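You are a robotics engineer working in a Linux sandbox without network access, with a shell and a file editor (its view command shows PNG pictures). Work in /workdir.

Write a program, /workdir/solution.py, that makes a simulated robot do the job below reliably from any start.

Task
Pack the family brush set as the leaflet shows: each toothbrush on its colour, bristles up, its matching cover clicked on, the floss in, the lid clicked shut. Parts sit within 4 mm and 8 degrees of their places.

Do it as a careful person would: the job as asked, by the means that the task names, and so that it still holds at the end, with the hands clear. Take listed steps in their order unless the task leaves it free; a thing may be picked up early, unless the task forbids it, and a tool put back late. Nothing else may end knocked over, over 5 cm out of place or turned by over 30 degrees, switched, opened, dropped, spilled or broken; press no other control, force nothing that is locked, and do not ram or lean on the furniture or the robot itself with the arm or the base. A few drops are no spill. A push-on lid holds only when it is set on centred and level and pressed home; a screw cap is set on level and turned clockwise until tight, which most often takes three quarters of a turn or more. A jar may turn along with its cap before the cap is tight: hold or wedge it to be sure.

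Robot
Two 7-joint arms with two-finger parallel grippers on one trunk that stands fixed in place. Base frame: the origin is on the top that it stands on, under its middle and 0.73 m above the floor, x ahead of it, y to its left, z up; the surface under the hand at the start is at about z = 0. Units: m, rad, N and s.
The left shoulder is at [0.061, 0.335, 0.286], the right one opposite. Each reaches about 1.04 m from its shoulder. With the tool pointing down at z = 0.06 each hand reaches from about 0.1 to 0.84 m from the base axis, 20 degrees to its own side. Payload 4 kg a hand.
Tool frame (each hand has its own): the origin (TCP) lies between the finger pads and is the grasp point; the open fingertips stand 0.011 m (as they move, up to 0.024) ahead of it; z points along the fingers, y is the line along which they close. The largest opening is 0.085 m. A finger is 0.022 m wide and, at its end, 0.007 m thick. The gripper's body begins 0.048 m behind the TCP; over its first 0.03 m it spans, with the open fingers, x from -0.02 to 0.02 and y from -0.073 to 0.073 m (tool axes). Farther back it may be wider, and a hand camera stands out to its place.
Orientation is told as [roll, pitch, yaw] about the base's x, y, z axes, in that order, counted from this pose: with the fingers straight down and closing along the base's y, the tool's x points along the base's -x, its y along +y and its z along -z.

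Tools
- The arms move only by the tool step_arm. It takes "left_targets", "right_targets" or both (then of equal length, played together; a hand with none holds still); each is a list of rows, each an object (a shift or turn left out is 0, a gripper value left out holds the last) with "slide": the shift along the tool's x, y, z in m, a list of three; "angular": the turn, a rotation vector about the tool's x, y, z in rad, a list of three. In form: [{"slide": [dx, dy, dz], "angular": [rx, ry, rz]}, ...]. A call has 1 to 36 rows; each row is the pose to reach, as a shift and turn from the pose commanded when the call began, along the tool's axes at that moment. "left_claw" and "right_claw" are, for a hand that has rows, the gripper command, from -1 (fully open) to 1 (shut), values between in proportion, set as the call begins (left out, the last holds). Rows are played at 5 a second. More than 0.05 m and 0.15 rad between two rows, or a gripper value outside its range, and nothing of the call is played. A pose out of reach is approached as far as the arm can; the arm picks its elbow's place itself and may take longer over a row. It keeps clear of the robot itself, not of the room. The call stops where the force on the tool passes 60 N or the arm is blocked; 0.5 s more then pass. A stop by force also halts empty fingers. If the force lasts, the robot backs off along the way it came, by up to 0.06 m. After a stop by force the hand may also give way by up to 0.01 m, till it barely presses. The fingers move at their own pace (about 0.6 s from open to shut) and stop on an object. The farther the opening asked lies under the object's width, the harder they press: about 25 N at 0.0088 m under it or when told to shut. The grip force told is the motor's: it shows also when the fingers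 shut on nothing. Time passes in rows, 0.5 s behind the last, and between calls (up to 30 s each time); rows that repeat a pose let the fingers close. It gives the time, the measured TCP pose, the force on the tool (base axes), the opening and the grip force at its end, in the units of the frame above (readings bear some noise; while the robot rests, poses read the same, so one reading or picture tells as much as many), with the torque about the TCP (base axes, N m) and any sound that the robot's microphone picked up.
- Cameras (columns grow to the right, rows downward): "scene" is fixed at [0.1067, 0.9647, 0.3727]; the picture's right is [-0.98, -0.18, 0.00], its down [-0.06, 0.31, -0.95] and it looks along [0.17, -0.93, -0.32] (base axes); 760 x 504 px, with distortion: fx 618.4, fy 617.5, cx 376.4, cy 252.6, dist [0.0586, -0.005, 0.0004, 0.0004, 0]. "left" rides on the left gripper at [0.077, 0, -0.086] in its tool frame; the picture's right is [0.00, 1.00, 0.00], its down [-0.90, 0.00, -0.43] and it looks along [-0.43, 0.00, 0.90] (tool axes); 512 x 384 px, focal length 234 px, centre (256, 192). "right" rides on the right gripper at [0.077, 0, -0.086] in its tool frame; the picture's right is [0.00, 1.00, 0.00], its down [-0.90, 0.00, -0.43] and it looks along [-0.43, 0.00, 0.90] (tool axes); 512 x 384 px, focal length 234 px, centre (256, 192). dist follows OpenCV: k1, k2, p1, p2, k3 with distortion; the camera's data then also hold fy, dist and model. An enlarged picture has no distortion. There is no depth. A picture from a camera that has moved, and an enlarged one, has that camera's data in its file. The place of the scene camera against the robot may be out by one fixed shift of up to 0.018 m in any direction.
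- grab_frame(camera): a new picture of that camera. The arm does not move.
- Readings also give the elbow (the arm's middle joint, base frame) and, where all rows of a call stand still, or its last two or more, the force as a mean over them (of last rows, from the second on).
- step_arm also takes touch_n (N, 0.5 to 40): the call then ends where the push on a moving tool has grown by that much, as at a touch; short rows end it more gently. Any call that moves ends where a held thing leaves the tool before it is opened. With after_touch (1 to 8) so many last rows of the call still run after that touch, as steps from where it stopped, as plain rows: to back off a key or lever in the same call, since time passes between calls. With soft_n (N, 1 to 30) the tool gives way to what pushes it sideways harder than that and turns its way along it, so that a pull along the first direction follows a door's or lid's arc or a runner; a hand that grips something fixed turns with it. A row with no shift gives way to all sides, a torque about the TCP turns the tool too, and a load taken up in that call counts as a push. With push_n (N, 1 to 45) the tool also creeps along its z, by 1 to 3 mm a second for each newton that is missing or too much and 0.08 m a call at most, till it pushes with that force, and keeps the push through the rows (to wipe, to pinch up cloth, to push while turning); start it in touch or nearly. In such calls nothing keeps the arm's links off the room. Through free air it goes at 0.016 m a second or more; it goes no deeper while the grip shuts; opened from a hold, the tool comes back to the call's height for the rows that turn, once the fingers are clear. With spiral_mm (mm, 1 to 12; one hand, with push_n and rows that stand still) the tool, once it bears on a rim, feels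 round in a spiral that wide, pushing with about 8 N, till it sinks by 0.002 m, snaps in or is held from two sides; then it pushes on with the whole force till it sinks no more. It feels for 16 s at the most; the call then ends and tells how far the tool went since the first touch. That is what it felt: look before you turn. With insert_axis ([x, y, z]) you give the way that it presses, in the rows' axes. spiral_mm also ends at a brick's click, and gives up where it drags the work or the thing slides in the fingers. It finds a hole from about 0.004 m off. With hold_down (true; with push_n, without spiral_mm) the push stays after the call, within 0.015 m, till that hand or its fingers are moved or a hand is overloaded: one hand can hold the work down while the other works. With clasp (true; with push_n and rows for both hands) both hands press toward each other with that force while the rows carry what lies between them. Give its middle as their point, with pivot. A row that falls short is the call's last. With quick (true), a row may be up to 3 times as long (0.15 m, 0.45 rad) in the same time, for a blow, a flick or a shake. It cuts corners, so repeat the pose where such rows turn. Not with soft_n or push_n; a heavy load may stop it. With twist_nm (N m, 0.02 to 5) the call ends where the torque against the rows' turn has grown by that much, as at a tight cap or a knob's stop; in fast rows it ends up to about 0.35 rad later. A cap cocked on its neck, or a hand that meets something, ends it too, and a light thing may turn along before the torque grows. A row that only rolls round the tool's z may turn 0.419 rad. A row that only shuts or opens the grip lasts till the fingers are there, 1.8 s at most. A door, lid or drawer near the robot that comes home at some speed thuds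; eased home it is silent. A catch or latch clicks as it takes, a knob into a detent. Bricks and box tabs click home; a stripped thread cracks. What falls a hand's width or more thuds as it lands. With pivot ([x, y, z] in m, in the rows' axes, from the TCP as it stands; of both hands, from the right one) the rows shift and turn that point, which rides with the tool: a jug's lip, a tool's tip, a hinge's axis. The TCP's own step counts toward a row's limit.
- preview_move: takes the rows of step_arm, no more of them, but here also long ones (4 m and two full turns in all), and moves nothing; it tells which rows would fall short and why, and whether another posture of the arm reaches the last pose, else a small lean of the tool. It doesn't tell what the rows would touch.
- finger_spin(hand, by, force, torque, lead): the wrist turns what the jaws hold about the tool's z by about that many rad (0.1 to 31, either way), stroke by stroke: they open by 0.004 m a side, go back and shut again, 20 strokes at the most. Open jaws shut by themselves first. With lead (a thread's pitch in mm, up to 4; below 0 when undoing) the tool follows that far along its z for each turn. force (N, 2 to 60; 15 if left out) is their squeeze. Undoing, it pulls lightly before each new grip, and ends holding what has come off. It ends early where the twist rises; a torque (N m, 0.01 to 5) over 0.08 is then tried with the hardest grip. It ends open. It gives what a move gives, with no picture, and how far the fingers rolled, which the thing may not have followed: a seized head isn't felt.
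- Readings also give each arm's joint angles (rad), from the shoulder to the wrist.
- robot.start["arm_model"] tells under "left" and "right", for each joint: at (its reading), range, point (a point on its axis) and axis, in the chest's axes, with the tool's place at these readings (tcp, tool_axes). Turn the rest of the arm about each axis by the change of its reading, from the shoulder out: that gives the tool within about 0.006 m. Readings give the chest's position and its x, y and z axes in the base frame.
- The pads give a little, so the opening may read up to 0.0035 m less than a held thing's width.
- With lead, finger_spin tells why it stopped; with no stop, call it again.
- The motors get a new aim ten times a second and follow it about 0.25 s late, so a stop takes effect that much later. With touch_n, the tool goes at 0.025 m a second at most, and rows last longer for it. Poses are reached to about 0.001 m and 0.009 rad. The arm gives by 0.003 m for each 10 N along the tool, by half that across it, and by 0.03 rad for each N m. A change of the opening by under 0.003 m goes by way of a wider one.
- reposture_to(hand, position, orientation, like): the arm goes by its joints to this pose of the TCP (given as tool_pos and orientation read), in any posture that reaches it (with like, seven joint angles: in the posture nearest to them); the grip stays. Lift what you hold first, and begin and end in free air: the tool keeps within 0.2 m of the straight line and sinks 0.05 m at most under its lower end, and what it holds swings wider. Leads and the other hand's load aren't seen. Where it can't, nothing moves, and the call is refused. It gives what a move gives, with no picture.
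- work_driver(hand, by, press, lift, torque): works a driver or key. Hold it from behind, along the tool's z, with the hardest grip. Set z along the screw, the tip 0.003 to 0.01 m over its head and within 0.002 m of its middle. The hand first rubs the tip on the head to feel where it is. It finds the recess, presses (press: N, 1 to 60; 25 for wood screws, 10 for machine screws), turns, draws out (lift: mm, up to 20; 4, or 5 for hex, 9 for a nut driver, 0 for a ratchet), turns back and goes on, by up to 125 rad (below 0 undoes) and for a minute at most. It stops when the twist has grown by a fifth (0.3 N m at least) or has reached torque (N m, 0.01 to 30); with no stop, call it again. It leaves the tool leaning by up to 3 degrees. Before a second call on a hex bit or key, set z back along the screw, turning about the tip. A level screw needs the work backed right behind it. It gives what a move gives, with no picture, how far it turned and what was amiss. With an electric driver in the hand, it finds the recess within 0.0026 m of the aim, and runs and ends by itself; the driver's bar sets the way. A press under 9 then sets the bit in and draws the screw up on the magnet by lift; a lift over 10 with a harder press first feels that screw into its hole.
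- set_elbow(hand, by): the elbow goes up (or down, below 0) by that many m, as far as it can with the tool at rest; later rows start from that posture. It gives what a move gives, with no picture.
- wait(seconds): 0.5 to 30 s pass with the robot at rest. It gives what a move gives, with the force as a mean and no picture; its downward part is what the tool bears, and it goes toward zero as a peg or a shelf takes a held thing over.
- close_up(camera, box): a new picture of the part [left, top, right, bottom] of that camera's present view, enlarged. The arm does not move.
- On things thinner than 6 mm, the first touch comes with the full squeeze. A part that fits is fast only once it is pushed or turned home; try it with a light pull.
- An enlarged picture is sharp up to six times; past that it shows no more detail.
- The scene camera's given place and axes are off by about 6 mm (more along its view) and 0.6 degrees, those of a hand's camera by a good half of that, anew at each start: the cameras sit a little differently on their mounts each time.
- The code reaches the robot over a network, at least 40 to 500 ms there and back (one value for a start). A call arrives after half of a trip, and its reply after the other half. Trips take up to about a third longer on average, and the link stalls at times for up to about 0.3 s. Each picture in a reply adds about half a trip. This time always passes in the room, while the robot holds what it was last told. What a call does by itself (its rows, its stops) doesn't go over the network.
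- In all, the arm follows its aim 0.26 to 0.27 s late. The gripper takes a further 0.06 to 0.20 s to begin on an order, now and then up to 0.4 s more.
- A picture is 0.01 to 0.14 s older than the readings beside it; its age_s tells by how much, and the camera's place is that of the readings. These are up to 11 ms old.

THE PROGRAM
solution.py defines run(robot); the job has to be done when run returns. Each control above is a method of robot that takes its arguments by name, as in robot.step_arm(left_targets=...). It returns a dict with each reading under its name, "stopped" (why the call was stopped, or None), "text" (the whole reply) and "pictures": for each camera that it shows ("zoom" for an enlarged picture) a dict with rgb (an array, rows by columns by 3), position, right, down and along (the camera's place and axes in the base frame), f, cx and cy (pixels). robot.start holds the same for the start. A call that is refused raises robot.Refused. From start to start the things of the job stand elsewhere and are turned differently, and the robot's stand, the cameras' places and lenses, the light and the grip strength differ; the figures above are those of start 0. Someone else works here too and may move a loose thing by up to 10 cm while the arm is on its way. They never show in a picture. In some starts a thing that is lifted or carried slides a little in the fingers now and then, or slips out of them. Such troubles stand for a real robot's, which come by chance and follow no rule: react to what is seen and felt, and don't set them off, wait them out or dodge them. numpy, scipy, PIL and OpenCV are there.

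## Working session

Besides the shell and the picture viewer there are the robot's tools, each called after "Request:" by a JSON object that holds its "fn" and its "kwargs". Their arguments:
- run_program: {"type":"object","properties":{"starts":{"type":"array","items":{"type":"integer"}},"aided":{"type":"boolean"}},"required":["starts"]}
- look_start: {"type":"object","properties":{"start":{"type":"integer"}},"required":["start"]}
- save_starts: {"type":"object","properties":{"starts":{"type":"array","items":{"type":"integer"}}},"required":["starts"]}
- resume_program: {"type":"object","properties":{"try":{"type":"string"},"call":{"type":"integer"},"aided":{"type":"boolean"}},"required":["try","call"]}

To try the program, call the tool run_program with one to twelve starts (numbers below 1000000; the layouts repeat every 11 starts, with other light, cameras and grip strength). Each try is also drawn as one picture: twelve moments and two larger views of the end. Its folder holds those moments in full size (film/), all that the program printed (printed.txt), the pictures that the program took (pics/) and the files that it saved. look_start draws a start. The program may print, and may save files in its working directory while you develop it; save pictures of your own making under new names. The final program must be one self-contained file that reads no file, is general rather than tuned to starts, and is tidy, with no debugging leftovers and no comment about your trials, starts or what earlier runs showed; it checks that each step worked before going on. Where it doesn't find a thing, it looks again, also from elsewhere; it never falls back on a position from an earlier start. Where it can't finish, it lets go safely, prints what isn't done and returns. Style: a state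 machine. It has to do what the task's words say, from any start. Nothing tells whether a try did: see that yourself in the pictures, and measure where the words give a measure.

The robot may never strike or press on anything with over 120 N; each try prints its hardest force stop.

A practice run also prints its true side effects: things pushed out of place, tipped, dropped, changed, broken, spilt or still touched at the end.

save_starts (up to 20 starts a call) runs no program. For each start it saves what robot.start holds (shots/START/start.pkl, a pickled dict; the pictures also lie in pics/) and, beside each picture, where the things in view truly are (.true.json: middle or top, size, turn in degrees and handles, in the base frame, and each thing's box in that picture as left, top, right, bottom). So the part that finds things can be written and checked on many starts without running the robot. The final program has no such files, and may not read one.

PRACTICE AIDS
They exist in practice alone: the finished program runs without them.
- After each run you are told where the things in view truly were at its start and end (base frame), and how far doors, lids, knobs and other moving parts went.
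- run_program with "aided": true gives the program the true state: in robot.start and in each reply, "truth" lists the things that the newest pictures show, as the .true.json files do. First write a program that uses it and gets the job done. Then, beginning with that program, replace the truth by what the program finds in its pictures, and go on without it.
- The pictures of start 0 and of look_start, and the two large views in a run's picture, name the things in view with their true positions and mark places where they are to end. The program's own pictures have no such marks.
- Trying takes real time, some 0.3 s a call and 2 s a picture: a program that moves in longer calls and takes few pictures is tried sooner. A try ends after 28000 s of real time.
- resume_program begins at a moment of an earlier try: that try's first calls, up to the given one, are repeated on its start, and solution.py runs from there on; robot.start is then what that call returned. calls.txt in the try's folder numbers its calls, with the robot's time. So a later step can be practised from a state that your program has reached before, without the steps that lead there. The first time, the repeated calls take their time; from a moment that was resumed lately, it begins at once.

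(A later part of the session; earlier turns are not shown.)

```bash
cd /workdir; cat src/20_vision.py
```

```text
# ------------------------------------------------------------------------------------------------------ vision

# For each tint: its range of hues in degrees, its least saturation in shade and in light, and its least brightness.
HUES = {"orange": ((8, 33), (0.8, 0.5), 25), "green": ((68, 175), (0.42, 0.42), 12), "pink": ((305, 364), (0.33, 0.33), 35),
        "blue": ((205, 255), (0.35, 0.35), 20), "maroon": ((-18, 27), (0.22, 0.22), 30)}
TINTS = (*HUES, "white", "ink")
TINT_NUMBER = {None: 0} | {tint: number + 1 for number, tint in enumerate(TINTS)}
# Whether a tint may be lost against a backdrop; under the clear lid, orange and pink look much like maroon.
ALIKE = np.array([[tint == backdrop or tint == "maroon" and backdrop in ("orange", "pink") for backdrop in TINT_NUMBER]
                  for tint in TINT_NUMBER])

CREAM = np.array([195.0, 185.0, 162.0])
FREE = np.array([0.02, 0.02, 0.01, 0.6, 0.6, 0.6])
NEARLY_LEVEL = np.array([0.02, 0.02, 0.01, 0.002, 0.05, 0.6])
LEVEL = np.array([0.02, 0.02, 0.01, 1e-4, 1e-4, 0.6])
SLIDING = np.array([0.02, 0.02, 1e-4, 1e-4, 1e-4, 0.3])
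HELD = np.array([0.0004, 0.0004, 0.0003, 0.002, 0.004, 0.004])
SLID = np.array([0.004, 0.0004, 0.003, 0.002, 0.1, 0.004])
MOUNT_ERROR = np.array([0.004, 0.004, 0.004, 0.006, 0.006, 0.006])
WIDE_SEARCH, NARROW_SEARCH = (8, 6, 4, 3, 2), (3, 2, 1.5, 1.5)


def sample(image, pixels):
    pixels = pixels.astype(np.float32)
    return cv2.remap(image, pixels[..., 0], pixels[..., 1], cv2.INTER_LINEAR, borderMode=cv2.BORDER_REPLICATE)


def fill(image, polygon, value):
    cv2.fillConvexPoly(image, np.round(np.clip(polygon, -2e4, 2e4) * 16).astype(np.int32), value, shift=4)


def hull(pixels):
    return cv2.convexHull(pixels.astype(np.float32), returnPoints=False)[:, 0]


def finger_pieces(opening):
    inner, tip = opening / 2 / MM - 0.3, fingertip(opening) / MM + 0.7
    finger = [corners((-12, 12), (inner, inner + 8.5), (tip - 39, tip)),
              corners((-12, 12), (inner + 4, inner + 15), (tip - 39, tip - 8)),
              np.r_[corners((-19, 19), (inner, inner + 30), (tip - 50, tip - 36)), corners((-20, 20), (12, 62), (-62,))],
              corners((-22, 36), (0, 45), (-75, -62))]
    return [points * (1, side, 1) for points in finger for side in (-1, 1)]


class Picture:
    """A hand camera's picture, with what is known to hide things in it or to lie behind them."""

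    def __init__(self, shot, arm, scenery=()):
        self.arm, self.raw = arm, shot["rgb"]
        axes = Rotation.from_matrix(np.c_[shot["right"], shot["down"], shot["along"]])
        self.nominal = placed(turn(axes.as_rotvec()), shot["position"])
        self.focal, self.centre = shot["f"], np.array([shot["cx"], shot["cy"]]) - 0.5
        self.tool, self.opening = self.nominal @ inverse(CAMERA_ON_TOOL), arm.opening
        self.allow_for(scenery)

    def allow_for(self, scenery):
        """Balances the colours, and notes for each pixel the height and tint of the known thing that shows there."""
        self.rgb = (self.raw * self.arm.gains).astype(np.float32)
        self.likeness = functools.lru_cache(maxsize=None)(self.rate)
        self.tops, self.backdrop = (np.zeros(self.rgb.shape[:2], kind) for kind in (np.float32, np.uint8))
        for piece in sorted(scenery, key=lambda piece: piece.points[:, 2].max()):
            self.draw(piece.points, piece.points[:, 2].max(), piece.tint)
        for points in finger_pieces(self.opening):
            self.draw(apply(self.tool, points), 1.0, None)
        self.tops[[0, 1, -2, -1]] = self.tops[:, [0, 1, -2, -1]] = 1.0

    @property
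    def camera(self):
        return self.nominal @ self.arm.mount

    def pixels(self, points):
        """Where points, given in the camera's frame, show."""
        return self.centre + self.focal * points[..., :2] / np.maximum(points[..., 2:], 0.005)

    def project(self, points):
        return self.pixels(apply(inverse(self.camera), points))

    def ground(self, pixels, height):
        camera = self.camera
        rays = np.c_[(pixels - self.centre) / self.focal, np.ones(len(pixels))] @ camera[:3, :3].T
        return camera[:3, 3] + rays * (height - camera[2, 3]) / np.minimum(rays[:, 2:], -0.05)

    def draw(self, points, top, tint):
        pixels = self.project(points)
        polygon = pixels[hull(pixels)]
        fill(self.tops, polygon, float(top))
        fill(self.backdrop, polygon, TINT_NUMBER[tint])

    def rate(self, tint):
        """How much each pixel looks like the tint, from 0 to 1. White and ink are judged against their surroundings."""
        smooth = cv2.GaussianBlur(self.rgb, (0, 0), 0.6)
        hue, saturation, brightness = cv2.split(cv2.cvtColor(smooth, cv2.COLOR_RGB2HSV))

        def contrast(image, operation, size):
            size = int(size * self.focal / self.camera[2, 3]) | 1
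            return (image + 25) / (cv2.morphologyEx(image, operation, np.ones((size, size), np.uint8)) + 25)

        if tint == "white":
            greenness = smooth @ (-0.5, 1, -0.5) / (brightness + 10)
            margins = [(contrast(smooth.min(2), cv2.MORPH_OPEN, 0.04) - 1.4) / 0.3, (0.065 - greenness) / 0.06,
                       (np.interp(brightness, (80, 190), (0.33, 0.22)) - saturation) / 0.2]
        elif tint == "ink":
            margins = [(0.75 - contrast(smooth, cv2.MORPH_CLOSE, 0.006).min(2)) / 0.3]
        else:
            (low, high), least, dimmest = HUES[tint]
            margins = [((high - low) / 2 - np.abs((hue - (low + high) / 2 + 180) % 360 - 180)) / 12,
                       (saturation - np.interp(brightness, (40, 200), least)) / 0.2, (brightness - dimmest) / 20]
        return np.clip(0.5 + np.min(margins, 0), 0, 1).astype(np.float32)

    def news(self, tint):
        """The likeness to the tint, wherever no known thing accounts for it."""
        known = cv2.dilate(ALIKE[TINT_NUMBER[tint], self.backdrop].astype(np.uint8), np.ones((5, 5), np.uint8))
        return self.likeness(tint) * ((self.tops < 1) & (known == 0))

    def stencil(self, points, middle, cell):
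        """Weights on a level grid about the middle: positive in the points' silhouette, negative in a band around it."""
        polygon = (self.ground(self.project(middle + points), middle[2]) - middle)[:, :2] / cell
        band = int(np.ceil(0.004 / cell))
        half = int(np.abs(polygon).max()) + band + 2
        inside = np.zeros((2 * half + 1,) * 2, np.float32)
        fill(inside, polygon[hull(polygon)] + half, 1.0)
        outside = cv2.dilate(inside, np.ones((2 * band + 1,) * 2, np.uint8)) - inside
        return inside / inside.sum() - outside / outside.sum()

    def outline(self, shape, pose, spacing):
        """Points on the shape's visible outlines, with their outward directions in the picture and their tints."""
        view = inverse(self.camera) @ pose
        facing = view[:3, 2] @ unit(view[:3, 3]) < -0.2
        pieces = sorted((piece for piece in shape if facing or piece.layer != PRINTED_ON_TOP),
                        key=lambda piece: (piece.layer, -np.linalg.norm(apply(view, piece.points.mean(0)))))
        drawn, found = np.full(self.tops.shape, len(pieces), np.uint8), []
        tints = np.array([TINT_NUMBER[piece.tint] for piece in pieces] + [0])
        for number, piece in enumerate(pieces):
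            pixels = self.pixels(apply(view, piece.points))
            ring = hull(pixels)
            fill(drawn, pixels[ring], number)
            if piece.tint:
                following = np.roll(ring, -1)
                sides = pixels[following] - pixels[ring]
                lengths = np.linalg.norm(sides, axis=1)
                along = np.arange(spacing / 2, lengths.sum(), spacing)
                side = np.searchsorted(np.cumsum(lengths), along)
                share = ((np.cumsum(lengths)[side] - along) / lengths[side])[:, None]
                found.append(np.c_[share * piece.points[ring[side]] + (1 - share) * piece.points[following[side]],
                                   unit(sides[side])[:, ::-1] * (1, -1), np.full(len(side), number)])
        points, normals, numbers = np.split(np.concatenate(found), (3, 5), axis=1)
        numbers, pixels = numbers[:, 0].astype(int), self.pixels(apply(view, points))
        inner, outer = (tuple(np.clip(np.round(pixels + step * normals).astype(int)[:, ::-1], 0,
                                      np.subtract(drawn.shape, 1)).T) for step in (-1.0, 2.0))
        tint, height = tints[numbers], apply(pose, points)[:, 2] + 0.003
        keep = ((drawn[inner] == numbers) & (tints[drawn[outer]] != tint)
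                & ((drawn[outer] < numbers) | (drawn[outer] == len(pieces)) & ~ALIKE[tint, self.backdrop[outer]])
                & (np.maximum(self.tops[inner], self.tops[outer]) < height))
        return points[keep], normals[keep], tint[keep]


def matches(pictures, tint, box, lean, middle, reach, rises=(0.0,)):
    """Poses about the middle in which the leaning box covers the tint and has none around it, the best score first."""
    length = np.ptp(box[:, 0])
    cell = max(length / 60, reach / 160, 0.0012)
    steps = np.arange(-reach, reach, cell)
    plane = np.stack(np.broadcast_arrays(steps, steps[:, None], 0.0), -1)
    news, poses, scores = [picture.news(tint) for picture in pictures], [], []
    for centre in (middle + rise * Z for rise in rises):
        maps = [sample(image, picture.project(centre + plane)) for image, picture in zip(news, pictures)]
        for yaw in np.arange(0, np.pi, min(0.012 / length, 0.26)):
            attitude = turn(yaw * Z) @ turn(lean)
            poses.append(placed(attitude, centre) @ shift(*-box.mean(0)))
            stencils = [picture.stencil(apply(attitude, box - box.mean(0)), centre, cell) for picture in pictures]
            scores.append(np.mean([cv2.filter2D(image, -1, stencil, borderType=cv2.BORDER_CONSTANT)
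                                   for image, stencil in zip(maps, stencils)], 0))
    best, choice = np.max(scores, 0), np.argmax(scores, 0)
    peaks = np.argwhere((best == cv2.dilate(best, np.ones((int(0.04 / cell) | 1,) * 2, np.uint8))) & (best > 0.15))
    return sorted(((best[peak], shift(*plane[peak]) @ poses[choice[peak]]) for peak in map(tuple, peaks)),
                  key=lambda match: -match[0])


class Edges:
    """The outline of a shape, paired with the nearest edges of the same tint in one picture."""

    def __init__(self, picture, shape, pose, reach):
        self.picture = picture
        self.pixel = max(apply(inverse(picture.camera), pose[:3, 3])[2], 0.05) / picture.focal
        points, normals, tints = picture.outline(shape, pose, max(1.2 * MM / self.pixel, 3))
        pixels = picture.project(apply(pose, points))
        steps = np.arange(-np.ceil(reach / self.pixel) - 1, np.ceil(reach / self.pixel) + 2)
        offsets = np.full(len(points), np.inf)
        for tint, number in TINT_NUMBER.items():
            if (chosen := tints == number).any():
                lines = pixels[chosen, None] + steps[:, None] * normals[chosen, None]
                profile = sample(picture.likeness(tint), lines)
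                before, after = profile[:, :-1], profile[:, 1:]
                leaves = (before > 0.5) & (after <= 0.5) & (sample(picture.tops, lines)[:, 1:] < 0.5)
                places = np.where(leaves, steps[:-1] + (before - 0.5) / np.maximum(before - after, 1e-6), np.inf)
                offsets[chosen] = places[np.arange(len(places)), np.abs(places).argmin(1)]
        found = np.isfinite(offsets)
        self.sought, self.points, self.normals = len(points), points[found], normals[found]
        self.pixels = self.sharpened(pixels[found] + offsets[found, None] * self.normals)

    def sharpened(self, pixels):
        """Moves each edge to where the colour is halfway between its two sides."""
        if not len(pixels):
            return pixels
        profile = sample(self.picture.rgb, pixels[:, None] + np.arange(-2.5, 3)[:, None] * self.normals[:, None])
        contrast = profile[:, 0] - profile[:, -1]
        inside = np.einsum("nsc,nc->ns", profile - profile[:, -1:], contrast) / ((contrast ** 2).sum(1)[:, None] + 1)
        return pixels + np.clip(np.clip(inside, 0, 1).sum(1) - 3, -1.5, 1.5)[:, None] * self.normals

    def misses(self, pose, mount=None):
        camera = self.picture.camera if mount is None else self.picture.nominal @ mount
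        pixels = self.picture.pixels(apply(inverse(camera) @ pose, self.points))
        return ((pixels - self.pixels) * self.normals).sum(1) * self.pixel


def solve(misses, step, spread, noise):
    """Robust least squares; the step is expected to be zero within its spread."""
    for _ in range(2):
        miss = misses(step)
        slopes = np.stack([(misses(step + 1e-5 * axis) - miss) / 1e-5 for axis in np.eye(len(step))], 1)
        change = np.zeros(len(step))
        for _ in range(3):
            weighted = slopes.T / (noise ** 2 + 4 * (miss + slopes @ change) ** 2)
            change = -np.linalg.solve(weighted @ slopes + np.diag(spread ** -2), weighted @ miss + step / spread ** 2)
        step = step + change
    return step


@dataclass
class Fit:
    """A pose, and how many of the outline points that were sought for it lie on an edge."""
    pose: np.ndarray
    hits: int
    sought: int

    @property
    def share(self):
        return self.hits / max(self.sought, 20)

    @property
    def merit(self):
        return self.hits - (self.sought - self.hits)


def fit(pictures, shape, guess, spread=FREE, reaches=WIDE_SEARCH + NARROW_SEARCH, axes=None):
    """Moves the shape from the guess until its outlines lie on the pictures' edges.

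    The spread tells how far it is likely to be off along and about its own axes, or those of another pose.
    """
    axes = guess if axes is None else axes
    offset, step, edges = inverse(axes) @ guess, np.zeros(6), []
    for reach in reaches:
        edges = [Edges(picture, shape, nudged(axes, step) @ offset, reach * MM) for picture in pictures]
        step = solve(lambda step: np.concatenate([each.misses(nudged(axes, step) @ offset) for each in edges]),
                     step, spread, reach * MM / 2)
    pose = nudged(axes, step) @ offset
    return Fit(pose, sum(int((np.abs(each.misses(pose)) < max(0.7 * MM, 1.5 * each.pixel)).sum()) for each in edges),
               sum(each.sought for each in edges))


def best_fit(pictures, shape, guesses, spread=FREE, flips=()):
    """The best fit from any of the guesses, or their flips; exactly level, unless the pictures speak against that."""
    def best(poses, reaches, count):
        return sorted((fit(pictures, shape, pose, spread, reaches) for pose in poses), key=lambda each: -each.merit)[:count]

    poses = [each.pose for each in best([*guesses, *(pose @ flip for pose in guesses for flip in flips)], WIDE_SEARCH, 3)]
    found, = best(poses + [poses[0] @ flip for flip in flips], NARROW_SEARCH, 1)
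    if tilt(found.pose) < 0.25:
        level = fit(pictures, shape, levelled(found.pose), LEVEL, NARROW_SEARCH)
        if level.share > found.share - 0.05:
            return level
    return found


def calibrate(pictures, shape, case):
    """The camera's true place on its mount and the case's pose, from pictures of the case; also the share of hits."""
    alone = np.array([0.01, 0.01, 0.005, 0.02, 0.02, 0.1])
    edges = [Edges(picture, shape, fit([picture], shape, case, alone, (14, 10) + WIDE_SEARCH + NARROW_SEARCH).pose, MM)
             for picture in pictures]

    def misses(step):
        return np.concatenate([each.misses(nudged(case, step[:6]), nudged(np.eye(4), step[6:])) for each in edges])

    step = np.zeros(12)
    for noise in (20, 8, 4):
        step = solve(misses, step, np.r_[0.02, 0.02, 0.001, 1e-4, 1e-4, 0.2, MOUNT_ERROR], noise * MM)
    share = (np.abs(misses(step)) < MM).sum() / max(sum(each.sought for each in edges), 1)
    return nudged(np.eye(4), step[6:]), nudged(case, step[:6]), share


def white_balance(pictures, case):
    """The gains that give the cream between the lanes' patches its true colour."""
    spots = apply(case, [[(lane * MM + x, y, FLOOR * MM) for x in (-0.005, 0.005) for y in (-0.048, -0.042)]
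                         for lane in LANES])
    seen = np.concatenate([sample(picture.raw, picture.project(spots)).reshape(-1, 3) for picture in pictures])
    return CREAM / np.maximum(np.median(seen, 0), 40)


def find_case(picture):
    """How well the case's pattern of patches matches in a wide picture, its pose there and the lanes' colours."""
    cell, half = 0.003, 42
    xs, ys = np.arange(-0.05, 0.75, cell), np.arange(-0.75, 0.75, cell)
    pixels = picture.project(np.stack(np.broadcast_arrays(xs, ys[:, None], FLOOR * MM), -1))
    coloured = sample(np.max([picture.likeness(colour) for colour in COLOURS], 0) * (picture.tops < 1), pixels)
    patches = [piece.points for piece in case_shape(COLOURS) if piece.tint]
    best = (-1, None)
    for yaw in np.radians(np.arange(0, 360, 5)):
        pattern = np.zeros((2 * half + 1,) * 2, np.float32)
        for patch in patches:
            polygon = apply(turn(yaw * Z), patch)[:, :2] / cell + half
            fill(pattern, polygon[hull(polygon)], 1.0)
        match = cv2.matchTemplate(coloured, pattern - 0.3, cv2.TM_CCORR) / (0.7 * pattern.sum())
        _, score, _, (column, row) = cv2.minMaxLoc(match)
        if score > best[0]:
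            best = score, shift(xs[column + half], ys[row + half]) @ turn(yaw * Z)
    spots = picture.project(apply(best[1], [[(lane * MM, y * MM, FLOOR * MM) for y in range(0, 45, 4)] for lane in LANES]))
    votes = np.array([sample(picture.likeness(colour), spots).mean(1) for colour in COLOURS])
    return *best, [COLOURS[number] for number in linear_sum_assignment(-votes.T)[1]]


def find_leaflet(pictures, case):
    """Heights over the relief's cells: behind the board, a steep ramp starts wherever the table is hidden."""
    cell = 4
    xs, ys = (origin + np.arange(0, size, cell) * MM for origin, size in zip(Relief.ORIGIN, Relief.SIZE))
    points = np.stack(np.broadcast_arrays(xs[:, None], ys, 0.0), -1)
    beyond = apply(inverse(case), points)[..., 0] - BOARD[:, 0].max()
    hidden = np.zeros(beyond.shape, bool)
    for picture in pictures:
        pixels = picture.project(points)
        red, green, _ = cv2.split(sample(picture.rgb, pixels) + 8)
        warmth, seen = np.log(red / green), (sample(picture.tops, pixels) < 0.5) & (beyond > 0.008)
        if (near := seen & (beyond < 0.03)).any():
            warm = cv2.medianBlur((seen & (warmth > np.median(warmth[near]) + 0.15)).astype(np.uint8), 3)
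            hidden |= cv2.morphologyEx(warm, cv2.MORPH_OPEN, np.ones((5, 21), np.uint8)) > 0
    ramp = np.minimum(np.cumsum(np.maximum.accumulate(hidden, 0), 0) * cell * MM * LEAFLET_SLOPE, LEAFLET_HEIGHT)
    return cv2.resize(ramp.astype(np.float32), Relief.SIZE[::-1])
```

```bash
cd /workdir; cat src/35_parts.py src/38_cell.py
```

```text
# ------------------------------------------------------------------------------------------ parts and their grips

@dataclass(frozen=True, eq=False)
class Grip:
    """The tool's pose in a part's frame, the part's width between the pads, and how much the grip is disliked."""
    tool: np.ndarray
    width: float
    cost: float


def packing_grips(sides, places, depths, pitches):
    """Grips from above; a side is the tool's yaw, the width and a cost. Earlier places and depths are preferred."""
    return [Grip(tool_pose((place * MM, 0, (11 * abs(np.sin(pitch)) - depth) * MM), yaw, pitch)
                 @ shift(z=-fingertip(width * MM)), width * MM, cost + 0.2 * first + 0.3 * second + 2 * abs(pitch))
            for yaw, width, cost in sides for first, place in enumerate(places) for second, depth in enumerate(depths)
            for pitch in {sign * pitch for pitch in pitches for sign in (-1, 1)}]


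def turning_grips(sides, box):
    """Grips from all round, with which a part can be turned over or taken from a tight spot."""
    grips = []
    for (yaw, width, _), pitch in itertools.product(sides, np.radians(np.arange(-180, 180, 15))):
        tool = tool_pose((0, 0, 0), yaw, pitch)
        pad = apply(inverse(tool), box * (1 - 0.3 * np.abs(tool[:3, 2])))[:, 2].min() / MM
        for (depth, cost), aside in itertools.product(((4, 0.5), (1.5, 0.7), (-1, 1.2), (-3.5, 2.0)), (0, 6, -6)):
            if depth - pad > 2.5:
                grips.append(Grip(tool @ shift(aside * MM, 0, depth * MM - fingertip(width * MM)), width * MM,
                                  cost + 0.15 * abs(aside)))
    return grips


def across(width, cost=0.0):
    return [(0.0, width, 0.0), (np.pi, width, cost)]


def lengthwise(length, cost=0.0):
    return [(np.pi / 2, length, cost), (-np.pi / 2, length, cost)]


@dataclass(frozen=True, eq=False)
class Kind:
    """What parts of one kind have in common."""
    solids: list
    patch: np.ndarray   # the box in which it shows its tint
    height: float       # of that box, while the part lies about
    leans: list         # how it may lie, apart from half turns
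    grips: list
    turning: list
    entry: float        # how far above its seat it may first touch something
    top: tuple          # where along it, and how high above its middle, fingertips can press on it
    force: float        # with which it is seated
    clicks: bool = False
    symmetric: bool = False

    def points(self):
        box = self.solids[0]
        return lattice(*zip(box.min(0), box.max(0)), 0.008)

    @property
    def presses(self):
        return packing_grips(across(0), self.top[:1], (-self.top[1],), (0, 0.1, 0.2, 0.3))


COVER_BOX, FLOSS_BOX, LID_HANDLE = (corners(*(around(0, side) for side in size))
                                    for size in ((36, 19, 13.5), (48, 28, 18), (70, 16, 14)))
COVER_ON_BRUSH = shift(HEAD_MIDDLE * MM, 0, 1.6 * MM)
ROLLS = [roll * X for roll in np.radians((0, 35, -35, 90))]
TUMBLES = ROLLS + [pitch * Y for pitch in np.radians((30, -30, 90))]

BRUSH = Kind([corners((-90, 91), around(0, 12.6), around(0, 11))], corners((-63, 91), around(0, 9), (-4, 2)), 0.024, ROLLS,
             packing_grips(across(12, 0.6), (5, 16, -5, 27, 38), (8, 6, 4, 2.5), (0, 0.15, 0.3, 0.45, 0.6, 0.75)), [],
             entry=0.013, top=(14, 2.3), force=6)
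COVERED_BRUSH = replace(BRUSH, solids=[*BRUSH.solids, apply(COVER_ON_BRUSH, COVER_BOX)],
                        patch=corners((-95, 91), around(0, 11), (-4, 2)), top=(HEAD_MIDDLE, 8.35))
COVER = Kind([COVER_BOX], COVER_BOX, 0.017, TUMBLES,
             packing_grips(across(19), (0, 4, -4), (-1.5, -2.5), (0, 0.1, 0.2, 0.3)),
             turning_grips(across(19) + lengthwise(36), COVER_BOX),
             entry=0.011, top=(0, 6.75), force=20, clicks=True, symmetric=True)
FLOSS = Kind([FLOSS_BOX], FLOSS_BOX * 0.93, 0.019, TUMBLES,
             packing_grips(across(28) + lengthwise(48, 0.3), (0,), (2, -0.5), (0, 0.15, 0.3)),
             turning_grips(across(28) + lengthwise(48), FLOSS_BOX), entry=0.008, top=(0, 9), force=6)
LID = Kind([corners(around(0, 209), around(0, 175), (-36, -7)), LID_HANDLE], LID_HANDLE * 0.93, 0.046, ROLLS[:1],
           packing_grips(across(16), (0,), (5,), (0, 0.1, 0.2, 0.3)), [],
           entry=0.02, top=(0, 6.85), force=30, clicks=True, symmetric=True)


@dataclass(eq=False)
class Part:
    name: str
    kind: Kind
    tint: str
    shape: list
    seat: np.ndarray            # in the case's frame
    brush: "Part" = None        # the brush that a cover belongs on
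    pose: np.ndarray = None     # where it was last seen, if it is believed to be there still
    hint: np.ndarray = None     # where to look for it first otherwise
    missing: bool = False
    pressed: bool = False       # with the fingertips, since it was last put down
    clicked: bool = False
    packed: bool = False
    attempts: int = 0

    @property
    def outline(self):
        return np.concatenate([piece.points for piece in self.shape])

    def lose(self, hint):
        self.pose, self.hint, self.packed = None, hint, False

    def put_on(self, cover):
        """From now on, this brush and its cover are one part."""
        self.name, self.kind = f"covered {self.name}", COVERED_BRUSH
        self.shape = handle_shape(self.tint) + [piece.at(COVER_ON_BRUSH) for piece in cover.shape]

    def ways_round(self, pose):
        return [pose, pose @ HALF_TURN] if self.kind.symmetric else [pose]

    def locate(self, pictures, spot, reach, guesses):
        """Fits its shape, from the guesses and from the poses near the spot that suit its silhouette best."""
        kind, middle = self.kind, self.kind.patch.mean(0)
        suited = sorted((match for lean in kind.leans
                         for match in matches(pictures, self.tint, kind.patch, lean, spot, reach, (-0.01, 0.0, 0.01))[:1]),
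                        key=lambda match: -match[0])
        if not (guesses := [*guesses, *(pose for _, pose in suited[:4])]):
            return None
        if kind is LID:
            return best_fit(pictures, self.shape, guesses, NEARLY_LEVEL)
        flips = [shift(middle[0]) @ turn(np.pi * axis) @ shift(-middle[0]) for axis in (X, Y, Z)]
        return best_fit(pictures, self.shape, guesses, FREE, flips)


def packing_list(colours):
    """The parts in the leaflet's order."""
    def seat(x, y, z, yaw=np.pi / 2):
        return shift(x * MM, y * MM, z * MM) @ turn(yaw * Z)

    brushes = [Part(f"{colour} brush", BRUSH, colour, brush_shape(colour), seat(lane, -0.6, 25.5))
               for lane, colour in zip(LANES, colours)]
    covers = [Part(f"{brush.tint} cover", COVER, brush.tint, cover_shape(brush.tint), brush.seat @ COVER_ON_BRUSH, brush)
              for brush in brushes]
    return [*brushes, *covers, Part("floss", FLOSS, "white", floss_shape(), seat(-61.7, 0, 22.5, -np.pi / 2)),
            Part("lid", LID, "maroon", lid_shape(), seat(0, 0, 48.8))]


# ---------------------------------------------------------------------------------- the work cell: going and looking

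SAFE_HEIGHT = 0.32
POSTS = ((96, 150), (56, 600))      # widths and heights; higher up, the arms keep clear of the robot by themselves
OPEN_MIDDLE = np.array([0.36, 0.0, 0.0])
GOOD_FIT, FAIR_FIT = 0.7, 0.55     # a fair fit will do where it agrees with what was expected
SEAT_DISTANCE, SEAT_ANGLE = 0.0032, np.radians(6)
SWEEPS = ([(0.33, y, np.pi) for y in (0.45, 0.15, -0.15, -0.45)],
          [(0.24, y, np.copysign(2.2, y)) for y in (-0.5, -0.2, 0.0, 0.25, 0.55)])
PART_VIEWS = ((0.045, 0.0), (-0.035, 0.065), (-0.035, -0.065))
CASE_VIEWS = ((-0.1, 0.0), (-0.04, 0.08), (-0.04, -0.08))


class Cell:
    """What is known of the table, and the two arms, of which one is out at a time."""

    def __init__(self, robot):
        self.link = Link(robot)
        self.arms = [Arm(self.link, "left"), Arm(self.link, "right")]
        self.arm = None
        self.case_shape, self.parts, self.leaflet = [], [], None

    def relief(self, without=None):
        solids = [oval(around(0, width), around(0, width), height) + (*foot[:2], 0) for width, height in POSTS
                  for foot in (np.zeros(3), *(arm.shoulder for arm in self.arms))]
        if self.leaflet is None:
            return Relief(solids, np.float32(LEAFLET_HEIGHT))
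        fixed = FIXTURES + [piece.points for piece in self.case_shape]
        solids += [apply(self.arm.case, points) for points in fixed]
        solids += [apply(part.pose, points) for part in self.parts if part.pose is not None and part is not without
                   for points in part.kind.solids]
        return Relief(solids, self.leaflet)

    def scenery(self, without=None):
        pieces = [] if without is self else [piece.at(self.arm.case) for piece in CASE_FLOOR + self.case_shape]
        return pieces + [piece.at(part.pose) for part in self.parts if part.pose is not None and part is not without
                         for piece in part.shape]

    def parking_pose(self, arm):
        spot = (0.24, np.copysign(0.69, arm.shoulder[1]), SAFE_HEIGHT)
        return tool_pose(spot, np.pi + arm.bearing(tool_pose(spot, 0)))

    def unwind(self, arm):
        """Parks the arm by way of its joints, which also gives it back its usual posture."""
        with contextlib.suppress(Setback):
            arm.move(raised(arm.pose, max(SAFE_HEIGHT - arm.pose[2, 3], 0)))
        goal = self.parking_pose(arm)
        self.link.call("reposture_to", hand=arm.name, position=goal[:3, 3].tolist(),
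                       orientation=[0.0, 0.0, float(heading(goal @ DOWN))], like=list(map(float, arm.posture(goal))))

    def park(self, arm):
        try:
            self.travel(arm, self.parking_pose(arm), WIDE_OPEN)
        except Setback:
            self.unwind(arm)

    def use(self, arm):
        for other in self.arms:
            if other is not arm and self.arm in (other, None):
                self.park(other)
        self.arm = arm

    def routes(self, arm, goal, height):
        """Stations on the way to the goal at this height: straight there, or over the open middle of the table."""
        here = arm.pose
        start, end = (raised(pose, max(height - pose[2, 3], 0)) for pose in (here, goal))
        hub = (0.3, (here[1, 3] + goal[1, 3]) / 2, height)
        return [start, end, goal], [start, placed(here, hub), placed(goal, hub), end, goal]

    def can_reach(self, arm, first, *further):
        """Makes this arm the one that is out, and tells whether its own preview finds a way through the poses."""
        self.use(arm)
        return any(arm.reaches(arm.way([*route, *further])) for route in self.routes(arm, first, 0.16))

    def travel(self, arm, goal, opening=None, load=None):
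        """Goes to the goal by the lowest free way; the load is the held part's points in the tool's frame."""
        if arm.askew:
            self.link.call("set_elbow", hand=arm.name, by=0.2)
        if arm.askew and load is None:
            self.unwind(arm)
        relief, here = self.relief(), arm.pose
        widest = max(arm.opening, opening or 0)
        lowest = max(min(here[2, 3], goal[2, 3]), 0.085 if load is None else 0)
        for height in np.arange(lowest, 0.4, 0.015):
            for route in self.routes(arm, goal, height):
                rows = arm.way(route, 0.04 if load is None else 0.025)
                between = [row for row in rows if not any(np.allclose(row[:2], pose[:2]) for pose in (here, goal))]
                if all(relief.passes(row, widest, load) for row in between) and arm.reaches(rows):
                    return arm.follow(rows, opening)
        raise Setback(f"the {arm.name} arm has no free way")

    def sweep(self, number):
        """Wide pictures of the whole table."""
        pictures = []
        for x, y, yaw in SWEEPS[number % len(SWEEPS)]:
            self.use(self.arms[y <= 0])
            self.travel(self.arm, tool_pose((x, y, SAFE_HEIGHT), yaw, 0.15), WIDE_OPEN)
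            pictures.append(self.arm.picture())
        return pictures

    def viewpoints(self, target, height, offsets, arms, yaws):
        """The arm and the poses, all turned alike, that put a camera above the target by these offsets."""
        relief = self.relief()
        for aside in (0.0, 0.05, 0.1):
            above, options = target + aside * unit(OPEN_MIDDLE - target * (1, 1, 0)), []
            for arm, yaw, pitch in itertools.product(arms, yaws, (0.17, 0.0, 0.35)):
                ahead = height * np.tan(pitch - 0.17)
                tools = [tool_pose(above + apply(turn(yaw * Z), (x + ahead, y, height)), yaw, pitch)
                         @ shift(*-CAMERA_ON_TOOL[:3, 3]) for x, y in offsets]
                cost = (max(map(arm.strain, tools)) + 0.2 * abs(arm.twist(tools[0]) - arm.twist(arm.pose))
                        + 2 * abs(pitch - 0.17) + 1.5 * (arm is not self.arm)
                        + 10 * max((target - above) @ tools[0][:3, 0], 0))
                if np.isfinite(cost):
                    options.append((cost, arm, tools))
            for _, arm, tools in sorted(options, key=lambda option: option[0]):
                if all(relief.passes(raised(tool, -0.01), WIDE_OPEN) for tool in tools) and self.can_reach(arm, *tools):
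                    return arm, sorted(tools, key=lambda tool: gap(arm.pose, tool)[0])
        return None, []

    def views(self, target, height, offsets, subject=None, without=None, arms=None, yaws=None):
        """Takes a picture from each viewpoint in turn."""
        yaws = np.radians(np.arange(0, 360, 20)) if yaws is None else yaws
        arm, tools = self.viewpoints(target, height, offsets, arms or self.arms, yaws)
        for tool in tools:
            self.travel(arm, tool, WIDE_OPEN)
            yield arm.picture(self.scenery(without), subject)

    def calibrate(self, arm):
        """Finds how the arm's camera sits on its mount, and the case as that camera sees it."""
        patches = corners((-50, 85), (-105, 62), (FLOOR,))
        middle, subject = apply(arm.case, patches.mean(0)), apply(arm.case, patches)
        facing = np.pi + arm.bearing(tool_pose(middle, 0))
        pictures = []
        for swivel, height, offsets in ((-1.9, 0.25, [(0, 0.11), (0, -0.11)]), (0, 0.19, [(0, 0)]),
                                        (1.9, 0.22, [(0, 0.1), (0, -0.1)])):
            yaws = facing + swivel + np.array([-0.3, 0, 0.3])
            pictures += self.views(middle, height, offsets, subject, self, [arm], yaws)
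        for pitch in (-0.25, 0.6):
            tool = tool_pose(middle, facing + 1.2, pitch) @ inverse(CAMERA_ON_TOOL @ shift(0, 0.06, 0.24))
            if np.isfinite(arm.strain(tool)) and self.relief().passes(tool, WIDE_OPEN) and arm.reaches(arm.way([tool])):
                self.travel(arm, tool)
                pictures.append(arm.picture(self.scenery(self), subject))
        if len(pictures) < 3:
            raise Setback(f"the {arm.name} camera has too few views of the case")
        mount, case, share = calibrate(pictures, self.case_shape, arm.case)
        if share < 0.8:
            raise Setback(f"the {arm.name} camera's pictures of the case do not agree")
        arm.mount, arm.case = mount, case
        arm.gains = white_balance(pictures, case)

    def candidates(self, part, pictures):
        """Spots at which wide pictures may show the part, the likeliest first; the leaflet's print counts for little."""
        kind, relief, board, found = part.kind, self.relief(), BOARD[:, :2], []
        leaflet = cv2.dilate(self.leaflet, np.ones((31, 31), np.uint8))
        for picture in pictures:
            picture.allow_for(self.scenery(part))
            foot = np.r_[picture.camera[:2, 3], kind.height]
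            for score, pose in matches([picture], part.tint, kind.patch, kind.leans[0], foot, 0.4):
                spot, on_board = pose[:3, 3], apply(inverse(self.arm.case), pose[:3, 3])[:2]
                astray = np.linalg.norm(on_board - np.clip(on_board, board.min(0), board.max(0)))
                doubt = astray + 0.5 * np.linalg.norm(spot - foot) + 0.25 * (leaflet[relief.cells(spot)] > 0.01)
                if astray < 0.19 and relief.clearance(spot[None]) > -0.04:
                    found.append((doubt - score, spot))
        return [spot for _, spot in sorted(found, key=lambda pair: pair[0])]

    def examine(self, part, spot, guesses=()):
        """The part's pose from three close views of the spot, or None if it is not there."""
        spot, length = np.r_[spot[:2], part.kind.height], np.ptp(part.kind.patch[:, 0])
        reach = 0.6 * length + 0.025
        subject = spot + oval(around(0, 2 * reach / MM), around(0, 2 * reach / MM), 0)
        pictures = list(self.views(spot, 0.15 + 0.6 * length, PART_VIEWS, subject, part))
        if not pictures or not (found := part.locate(pictures, spot, reach, guesses)):
            return None
        expected = any(np.less(gap(found.pose, guess), (SEAT_DISTANCE, SEAT_ANGLE)).all() for guess in guesses)
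        return found.pose if found.share > (FAIR_FIT if expected else GOOD_FIT) else None

    def seat(self, part, arm):
        """Where the part belongs; for a cover, that goes by where its brush lies."""
        if part.brush and part.brush.pose is not None:
            height = (arm.case @ part.brush.seat)[2, 3]
            return levelled(placed(part.brush.pose, (*part.brush.pose[:2, 3], height))) @ COVER_ON_BRUSH
        return arm.case @ part.seat

    def offset(self, part):
        """The part's pose in the frame of its seat."""
        return min((inverse(seat) @ part.pose for seat in part.ways_round(self.seat(part, self.arm))),
                   key=lambda offset: abs(heading(offset)))

    def note(self, part, pose):
        """Notes where the part has been seen, and whether that counts as packed."""
        part.pose = pose
        distance, angle = gap(np.eye(4), self.offset(part))
        part.packed = distance < SEAT_DISTANCE and angle < SEAT_ANGLE and part.clicked == part.kind.clicks

    def needs_only_a_push(self, part):
        offset = self.offset(part)
        over_seat = np.linalg.norm(offset[:2, 3]) < SEAT_DISTANCE and abs(heading(offset)) < SEAT_ANGLE
        return part.clicked or over_seat and tilt(offset) < 0.8 and not part.pressed

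    @property
    def lid(self):
        return self.parts[-1]

    @property
    def is_covered(self):
        """Whether the lid is known to lie on the case, wholly or in part."""
        return self.lid.pose is not None and (
            np.abs(apply(inverse(self.arm.case) @ self.lid.pose, LID.points)[:, :2]) < (0.08, 0.097)).all(1).any()

    def join_covers(self):
        for cover in [part for part in self.parts if part.brush and part.clicked]:
            cover.brush.put_on(cover)
            self.parts.remove(cover)
```

```bash
cd /workdir; cat src/39_plan.py dev/hooks.py dev/only.py dev/show.sh dev/lib.py
```

```text
# ---------------------------------------------------------------------------------------------------- planning

HOVER, RELEASE = 0.04, 0.004
MOST_LEAN = np.radians(70)
SLANTS = np.radians((0, 15, -15, 28, -28))


@dataclass
class Plan:
    """Which arm takes a part with which grip and opening, and in which pose it lets it go."""
    cost: float
    arm: Arm
    grip: Grip
    opening: float
    target: np.ndarray = None
    seats: bool = False


def cheapest_first(plans):
    return sorted((plan for plan in plans if plan and np.isfinite(plan.cost)), key=lambda plan: plan.cost)


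class Planner:
    """Finds ways to bring a part to its seat: directly, or by setting it down in between to turn it or to change hands."""

    def __init__(self, cell, part):
        self.cell, self.part, self.relief = cell, part, cell.relief(part)

    def plans(self, may_seat):
        pose = self.part.pose
        if may_seat:
            yield from self.direct(pose)
        upright = self.rests([np.zeros(3)])
        yield from self.detours(pose, upright, self.direct)
        if self.part.kind.turning:
            on_edge = self.rests([np.pi / 2 * X, -np.pi / 2 * X])
            yield from self.detours(pose, on_edge, lambda rest: self.detours(rest, upright, self.direct))

    def presses(self):
        """Plans that bring the shut fingertips down on the part in its seat."""
        for grasp in self.grasps(self.part.pose, self.part.kind.presses):
            yield replace(grasp, opening=0.0, target=self.part.pose)

    def grasps(self, pose, grips):
        plans = []
        for grip in grips:
            tool = pose @ grip.tool
            lean, way_in = np.arccos(np.clip(-tool[2, 2], -1, 1)), [tool @ shift(z=-back) for back in (0, HOVER / 2, HOVER)]
            for spare, cost in ((0.016, 0.0), (0.01, 0.3), (0.005, 1.0)) if lean < MOST_LEAN else ():
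                if all(self.relief.fits(step, grip.width, grip.width + spare) for step in way_in):
                    plans += [Plan(grip.cost + cost + lean ** 2 + max(map(arm.strain, way_in[::2]))
                                   + 0.3 * (arm is not self.cell.arm), arm, grip, grip.width + spare)
                              for arm in self.cell.arms]
                    break
        return cheapest_first(plans)

    def ending(self, grasp, target, cost=0.0, seats=False):
        """The grasp as a plan that ends with the part in the target pose, if the hand has room there."""
        tool = target @ grasp.grip.tool
        lean = np.arccos(np.clip(-tool[2, 2], -1, 1))
        for drop in (0.0,) if seats else (0.0, 0.003):
            if lean < MOST_LEAN and self.relief.fits(raised(tool, drop), grasp.grip.width, grasp.grip.width + RELEASE / 2):
                cost += grasp.cost + lean ** 2 + 200 * drop + grasp.arm.strain(tool)
                return replace(grasp, cost=cost, target=raised(target, drop), seats=seats)
        return None

    def direct(self, pose):
        yield from cheapest_first(self.ending(grasp, seat, seats=True) for grasp in self.grasps(pose, self.part.kind.grips)
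                                  for seat in self.part.ways_round(self.cell.seat(self.part, grasp.arm)))

    def resting(self, pose):
        """The pose, moved up or down until the part stands on the board."""
        board = self.cell.arm.case[2, 3] + BOARD_TOP * MM
        return raised(pose, board - apply(pose, self.part.kind.solids[0])[:, 2].min())

    def rests(self, attitudes):
        """Poses on free spots of the board, those nearest to the open middle of the table first."""
        kind, case, rests = self.part.kind, self.cell.arm.case, []
        box = kind.solids[0]
        footprint = lattice(*zip(box.min(0) - 0.015, box.max(0) + 0.015), 0.007)
        spots = apply(case, lattice((-0.065, 0.135), (-0.36, 0.36), (0, 0), 0.04))
        for spot in sorted(spots, key=lambda spot: np.linalg.norm((spot - OPEN_MIDDLE) * (2, 1, 0))):
            for yaw, attitude in itertools.product(np.radians(np.arange(0, 360, 30)), attitudes):
                pose = self.resting(shift(*spot) @ turn(yaw * Z) @ turn(attitude))
                heights = self.relief.height[self.relief.cells(apply(pose, footprint))]
                if np.abs(heights - case[2, 3] - BOARD_TOP * MM).max() < MM:
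                    rests.append(pose)
            if len(rests) >= 72 * len(attitudes):
                break
        return rests

    def set_downs(self, grasps, rest):
        """Plans that leave the part at rest there; one that can be turned over may be let go aslant and settles."""
        for grasp, slant in itertools.product(grasps, SLANTS if self.part.kind.turning else (0.0,)):
            target = self.resting(rest @ turn(slant * grasp.grip.tool[:3, 1])) if slant else rest
            yield self.ending(grasp, target, 4 * slant ** 2 + 0.5 * abs(slant))

    def detours(self, pose, rests, onward):
        """Plans that set the part down in one of the poses of rest from which there is a way onward."""
        grasps, options = self.grasps(pose, self.part.kind.grips + self.part.kind.turning), []
        for rest in rests:
            upward = [grasp for grasp in grasps if (rest @ grasp.grip.tool)[2, 2] < -np.cos(MOST_LEAN + SLANTS.max())]
            options += [(plan, rest) for plan in cheapest_first(self.set_downs(upward[:30], rest))[:1]]
        options.sort(key=lambda option: option[0].cost)
        for first in range(0, len(options), 8):
            rated = [(plan, next(onward(rest), None)) for plan, rest in options[first:first + 8]]
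            yield from cheapest_first(replace(plan, cost=plan.cost + then.cost) for plan, then in rated if then)




# ---- development hooks
import pickle, time, traceback, sys
np.set_printoptions(linewidth=200,suppress=True,precision=1)
import builtins; _out=open('debug.txt','w')
def dbg(*a): builtins.print(*a,file=_out,flush=True)
def print(*a): dbg('!!',*a); builtins.print(*a)
LOG=[]; PICS=[]; T0=time.time()
def pp(P): return f"{P[:3,3]*1e3} yaw {np.degrees(heading(P)):.1f} tilt {np.degrees(tilt(P)):.1f}"
def pd(A,B):
    D=inverse(A)@B; return f"{D[:3,3]*1e3} rot {np.degrees(rotation_vector(D))}"
_call=Link.ask; NCALL=[0]; LINK=[None]; TRUTH={}; VERB=[False]
def call(self,control,**a):
    LINK[0]=self; NCALL[0]+=1
    try: r=_call(self,control,**a)
    except Setback as e: dbg('      REFUSED',e); raise
    if control=='preview_move' and 'fall short' in r['text']: dbg('      preview',NCALL[0],list(a),r['text'][r['text'].find('('):][:120].replace('\n',' '))
    for t in r.get('truth') or []: TRUTH[t['name']]=t
    if VERB[0] and control=='step_arm':
        n=JOB[0].cell.arm.name
        dbg('      step',NCALL[0],np.array(r[n+'_tool_pos'])*1e3,'F',np.array(r[n+'_wrist_force']),'w',round(r[n+'_grip_width']*1e3,1),(r['stopped'] or '')[:30],r.get('heard') or '')
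    elif r.get('heard'): dbg('      heard',r['heard'],'t',r.get('clock'))
    return r
Link.ask=call
_pl=Arm.play
def play(self,rows,opening=None,**o):
    a=self.pose
    try: return _pl(self,rows,opening,**o)
    except Setback as e:
        dbg('      SHORT',e,'from',pp(a),'to',pp(rows[-1]),'at',pp(self.pose),len(rows),'rows q',np.round(self.reading('joint angles'),2).tolist()); raise
Arm.play=play
def verbose(cls,name):
    f=getattr(cls,name)
    def g(self,*a,**k):
        old=VERB[0]; VERB[0]=True
        if name=='feel': dbg('      step',name,(a[0]@inverse(self.bias))[:3,3]*1e3)
        if name=='steer': dbg('      step',name,(a[0]-self.pose[:3,3]+self.told_pose[:3,3])*1e3)
        try: return f(self,*a,**k)
        finally: VERB[0]=old
    setattr(cls,name,g)
for _n in ('feel','press','ease','set_fingers','steer'): verbose(Arm,_n)
_pi=Picture.__init__
def pinit(self,shot,arm,scenery=()):
    self.no=len(PICS)
    PICS.append(dict(arm=arm.name,opening=arm.opening,mount=arm.mount,gains=arm.gains,scenery=[(p.points,p.tint) for p in scenery],truth=arm.link.reply.get('truth')))
    _pi(self,shot,arm,scenery)
Picture.__init__=pinit
def truth(name):
    name=name.replace('covered ',''); t=TRUTH.get({'floss':'floss dispenser','lid':'brush case lid'}.get(name,name.replace('brush','toothbrush').replace('cover','head cover')))
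    return f"TRUE {np.array(t['centre'])*1e3} yaw {t['yaw']} tilt {t['tilt']}" if t else ''
def owner(shape): return next((p.name for p in JOB[0].cell.parts if p.shape is shape),'case')
_bf=best_fit
def best_fit(pictures,shape,guesses,spread=FREE,flips=()):
    f=_bf(pictures,shape,guesses,spread,flips); n=owner(shape); who=sys._getframe(1).f_code.co_name.replace('locate','examine')
    part=next(p for p in JOB[0].cell.parts if p.name==n)
    rel=min((w for w in part.ways_round(JOB[0].cell.arm.case@part.seat)),key=lambda w:gap(w,f.pose)[1])
    where=('seat'+pd(rel,f.pose)) if gap(rel,f.pose)[0]<.015 else pp(f.pose)
    if who!='verify' or part is JOB[0].part or part is JOB[0].part.brush or f.share<.75 or gap(rel,f.pose)[0]>.002 or not np.isclose(f.pose[2,2],1): dbg(f'   {who} {n} pics {[p.no for p in pictures]} {where} share {f.share:.2f}/{f.sought}',truth(n))
    LOG.append(dict(what=who,pics=[p.no for p in pictures],name=n,guesses=guesses,pose=f.pose,share=f.share))
    return f
_fit=fit
def fit(pictures,shape,guess,spread=FREE,reaches=WIDE_SEARCH+NARROW_SEARCH,axes=None):
    f=_fit(pictures,shape,guess,spread,reaches,axes); fr=sys._getframe(1); who=fr.f_code.co_name
    if who=='<genexpr>': who=fr.f_back.f_code.co_name
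    if who in('pick','look_in_hand','look_at_brush','verify','recheck'):
        n=owner(shape); ref=pictures[0].tool@JOB[0].held if who=='look_in_hand' else guess
        if who!='look_in_hand' and (n!='case' or f.share<.8): dbg(f'   {who} {n} pics {[p.no for p in pictures]} {pd(ref,f.pose)} share {f.share:.2f}/{f.sought}',truth(n)+f' bias {pictures[0].arm.bias[:3,3]*1e3}' if who=='pick' else '')
        LOG.append(dict(what=who,pics=[p.no for p in pictures],name=n,guesses=[guess],axes=axes,spread=spread,pose=f.pose,share=f.share))
    return f
_cal=calibrate
def calibrate(pictures,shape,case):
    m,c,s=_cal(pictures,shape,case); dbg('  calibrated',pictures[0].arm.name,len(pictures),m[:3,3]*1e3,rotation_vector(m)*1e3,pp(c),round(s,3)); return m,c,s
JOB=[None]
def staged(name):
    f=getattr(Job,name)
    def g(self):
        JOB[0]=self
        if name!='choose': dbg(name.upper(),self.part.name if self.part else '',f"call {NCALL[0]} t {self.cell.link.reply['clock']:.0f}")
        return f(self)
    setattr(Job,name,g)
for _s in State:
    if hasattr(Job,_s.name.lower()): staged(_s.name.lower())
_mp=Job.make_plan
def make_plan(self,plans):
    t=time.time(); n=NCALL[0]; plan=_mp(self,plans); g=plan.grip.tool
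    dbg('   plan',plan.arm.name,f'cost {plan.cost:.1f} grip',g[:3,3]*1e3,'z',np.round(g[:3,2],2).tolist(),'x',np.round(g[:3,0],2).tolist(),f'w {plan.grip.width*1e3:.0f} open {plan.opening*1e3:.0f}','SEAT' if plan.seats else 'to '+pp(plan.target),f'({NCALL[0]-n} calls)'); return plan
Job.make_plan=make_plan
_lh=Job.look_in_hand
def look_in_hand(self):
    a=self.held
    try: _lh(self)
    finally: dbg('   in hand: chosen',pd(a,self.held),[f"{l['share']:.2f}" for l in LOG[-4:]],'slid',pd(self.plan.arm.pose@a,max(LOG[-3:],key=lambda l:l['share'])['pose']),'pic',len(PICS)-1,'est',pp(self.plan.arm.pose@self.held),truth(self.part.name))
Job.look_in_hand=look_in_hand
_uw=Cell.unwind
def unwind(self,arm):
    q=arm.reading('joint angles'); t=self.link.reply['clock']; _uw(self,arm); dbg('   unwind',arm.name,q,arm.reading('joint angles'),round(self.link.reply['clock']-t))
Cell.unwind=unwind
def save(cell):
    pickle.dump(dict(log=LOG,pics=PICS,mounts={a.name:a.mount for a in cell.arms},gains={a.name:a.gains for a in cell.arms},cases={a.name:a.case for a in cell.arms},
      leaflet=None if cell.leaflet is None else cell.leaflet[::4,::4]),open('log.pkl','wb'))
    dbg('calls',NCALL[0],'pics',len(PICS),'clock',cell.link.reply['clock'],'real',round(time.time()-T0))
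def run(robot):
    job=Job(robot)
    try: job.run()
    except Exception: dbg(traceback.format_exc()); raise
    finally: save(job.cell)

# ---- practise only some parts; the rest are mere obstacles
_cb=Job.calibrate
def calibrate_only(self):
    st=_cb(self); cell=self.cell
    for p in [p for p in cell.parts if not any(o in p.name for o in ONLY)]:
        t=TRUTH.get({'floss':'floss dispenser','lid':'brush case lid'}.get(p.name,p.name.replace('brush','toothbrush').replace('cover','head cover')))
        if t:
            pose=shift(*t['centre'])@turn(np.radians(t['yaw'])*Z)@shift(z=.0146*(p.name=='lid'))
            if p.name=='lid': p.pose=pose; p.packed=True; p.skip=True; continue
            FIXTURES.extend(apply(inverse(cell.arm.case)@pose,s) for s in p.kind.solids)
        cell.parts.remove(p)
    return st
Job.calibrate=calibrate_only
_vf=Job.verify
def verify_only(self):
    lid=self.cell.lid; skip=getattr(lid,'skip',False)
    if skip: lid.packed=False
    try: return _vf(self)
    finally:
        if skip: lid.packed=True
Job.verify=verify_only
#!/bin/bash
# show.sh run start [from-regex] [lines]
sed -n "/${3:-^PICK}/,\$p" /workdir/runs/$(printf %03d $1)_start$2/debug.txt | grep -v "  step" | cut -c1-${W:-190} | head -${4:-200}
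import glob,json,pickle,time,sys
from PIL import Image
for _f in sorted(glob.glob('/workdir/src/[1-4]*.py')): exec(compile(open(_f).read(),_f,'exec'))
np.set_printoptions(linewidth=200,suppress=True,precision=2)
class FakeArm:
    def __init__(s,mount=None,opening=.085,name='x',gains=np.ones(3)): s.gains=gains; s.mount=np.eye(4) if mount is None else mount; s.opening=opening; s.name=name
def load(f):
    z=json.load(open(f.replace('.png','.json'))); z={k:(np.array(v) if isinstance(v,list) else v) for k,v in z.items()}
    z['rgb']=np.array(Image.open(f).convert('RGB')); return z
def mnt(m): return nudged(np.eye(4),np.array(m)*1e-3)
def pp(P): return f"{P[:3,3]*1e3} yaw {np.degrees(heading(P)):.1f} tilt {np.degrees(tilt(P)):.1f}"
def overlay(p,shape,pose,k=1,reach=1.5):
    im=cv2.resize(np.clip(p.rgb,0,255).astype(np.uint8),None,fx=k,fy=k,interpolation=cv2.INTER_CUBIC)
    m=cv2.resize((p.tops>=1).astype(np.uint8),None,fx=k,fy=k,interpolation=0)
    cv2.drawContours(im,cv2.findContours(m,cv2.RETR_LIST,1)[0],-1,(255,255,0),1)
    if shape is None: return im
    e=Edges(p,shape,pose,reach*MM); pts,n,t=p.outline(shape,pose,max(1.2*MM/e.pixel,3))
    f=lambda q: tuple(np.round((q+.5)*k-.5).astype(int).tolist())
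    for q in p.project(apply(pose,pts)): cv2.circle(im,f(q),1,(255,0,0),-1)
    for q,r in zip(p.project(apply(pose,e.points)),e.misses(pose)): cv2.circle(im,f(q),1,(0,255,255) if abs(r)<.7*MM else (255,255,0),-1)
    return im
def montage(ims,n,out='/tmp/m.png'):
    h=max(i.shape[0] for i in ims); w=max(i.shape[1] for i in ims)
    W=np.zeros((h*((len(ims)+n-1)//n),w*n,3),np.uint8)
    for k,i in enumerate(ims): W[h*(k//n):h*(k//n)+i.shape[0],w*(k%n):w*(k%n)+i.shape[1]]=i
    Image.fromarray(W).save(out)
class Run:
    def __init__(s,n,st=''):
        s.dir=glob.glob(f'/workdir/runs/{n:03d}_start{st if st!="" else "*"}')[0]; s.d=pickle.load(open(s.dir+'/log.pkl','rb'))
        s.files=[f for f in sorted(glob.glob(s.dir+'/pics/*.png'),key=lambda f:int(f.split('/')[-1].split('_')[0])) if '/000_' not in f]
        s.log=s.d['log']
    def pic(s,k,scenery=True):
        m=s.d['pics'][k]; mount=m['mount'] if not np.allclose(m['mount'],np.eye(4)) else s.d['mounts'][m['arm']]
        p=Picture(load(s.files[k]),FakeArm(mount,m['opening'],m['arm'],s.d['gains'][m['arm']]),[Piece(a,'ink' if b=='dark' else b) for a,b in m['scenery']] if scenery else ()); p.no=k; p.truth=m['truth']; return p
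PARTS={p.name:p for p in packing_list(COLOURS)}
PAINT=dict(orange=(255,128,0),green=(0,255,0),pink=(255,0,200),blue=(0,80,255),white=(255,255,255),maroon=(130,0,0),dark=(0,60,60),ink=(0,255,255))
def labels(p,tints=('maroon','white','orange','green','pink','blue')):
    im=(p.rgb.mean(2,keepdims=True)*np.ones(3)*.35).astype(np.uint8)
    for t in tints: im[p.likeness(t)>.5]=PAINT[t]
    return im
def part_of(name):
    P={p.name:p for p in packing_list(COLOURS)}
    if name.startswith('covered'):
        c=name.split()[1]; P[c+' brush'].put_on(P[c+' cover']); return P[c+' brush']
    return P[name]
def true_of(pics,name):
    name=name.replace('covered ',''); key={'floss':'floss dispenser','lid':'brush case lid'}.get(name,name.replace('brush','toothbrush').replace('cover','head cover'))
    for p in pics:
        for t in p.truth or []:
            if t['name']==key: return t
```

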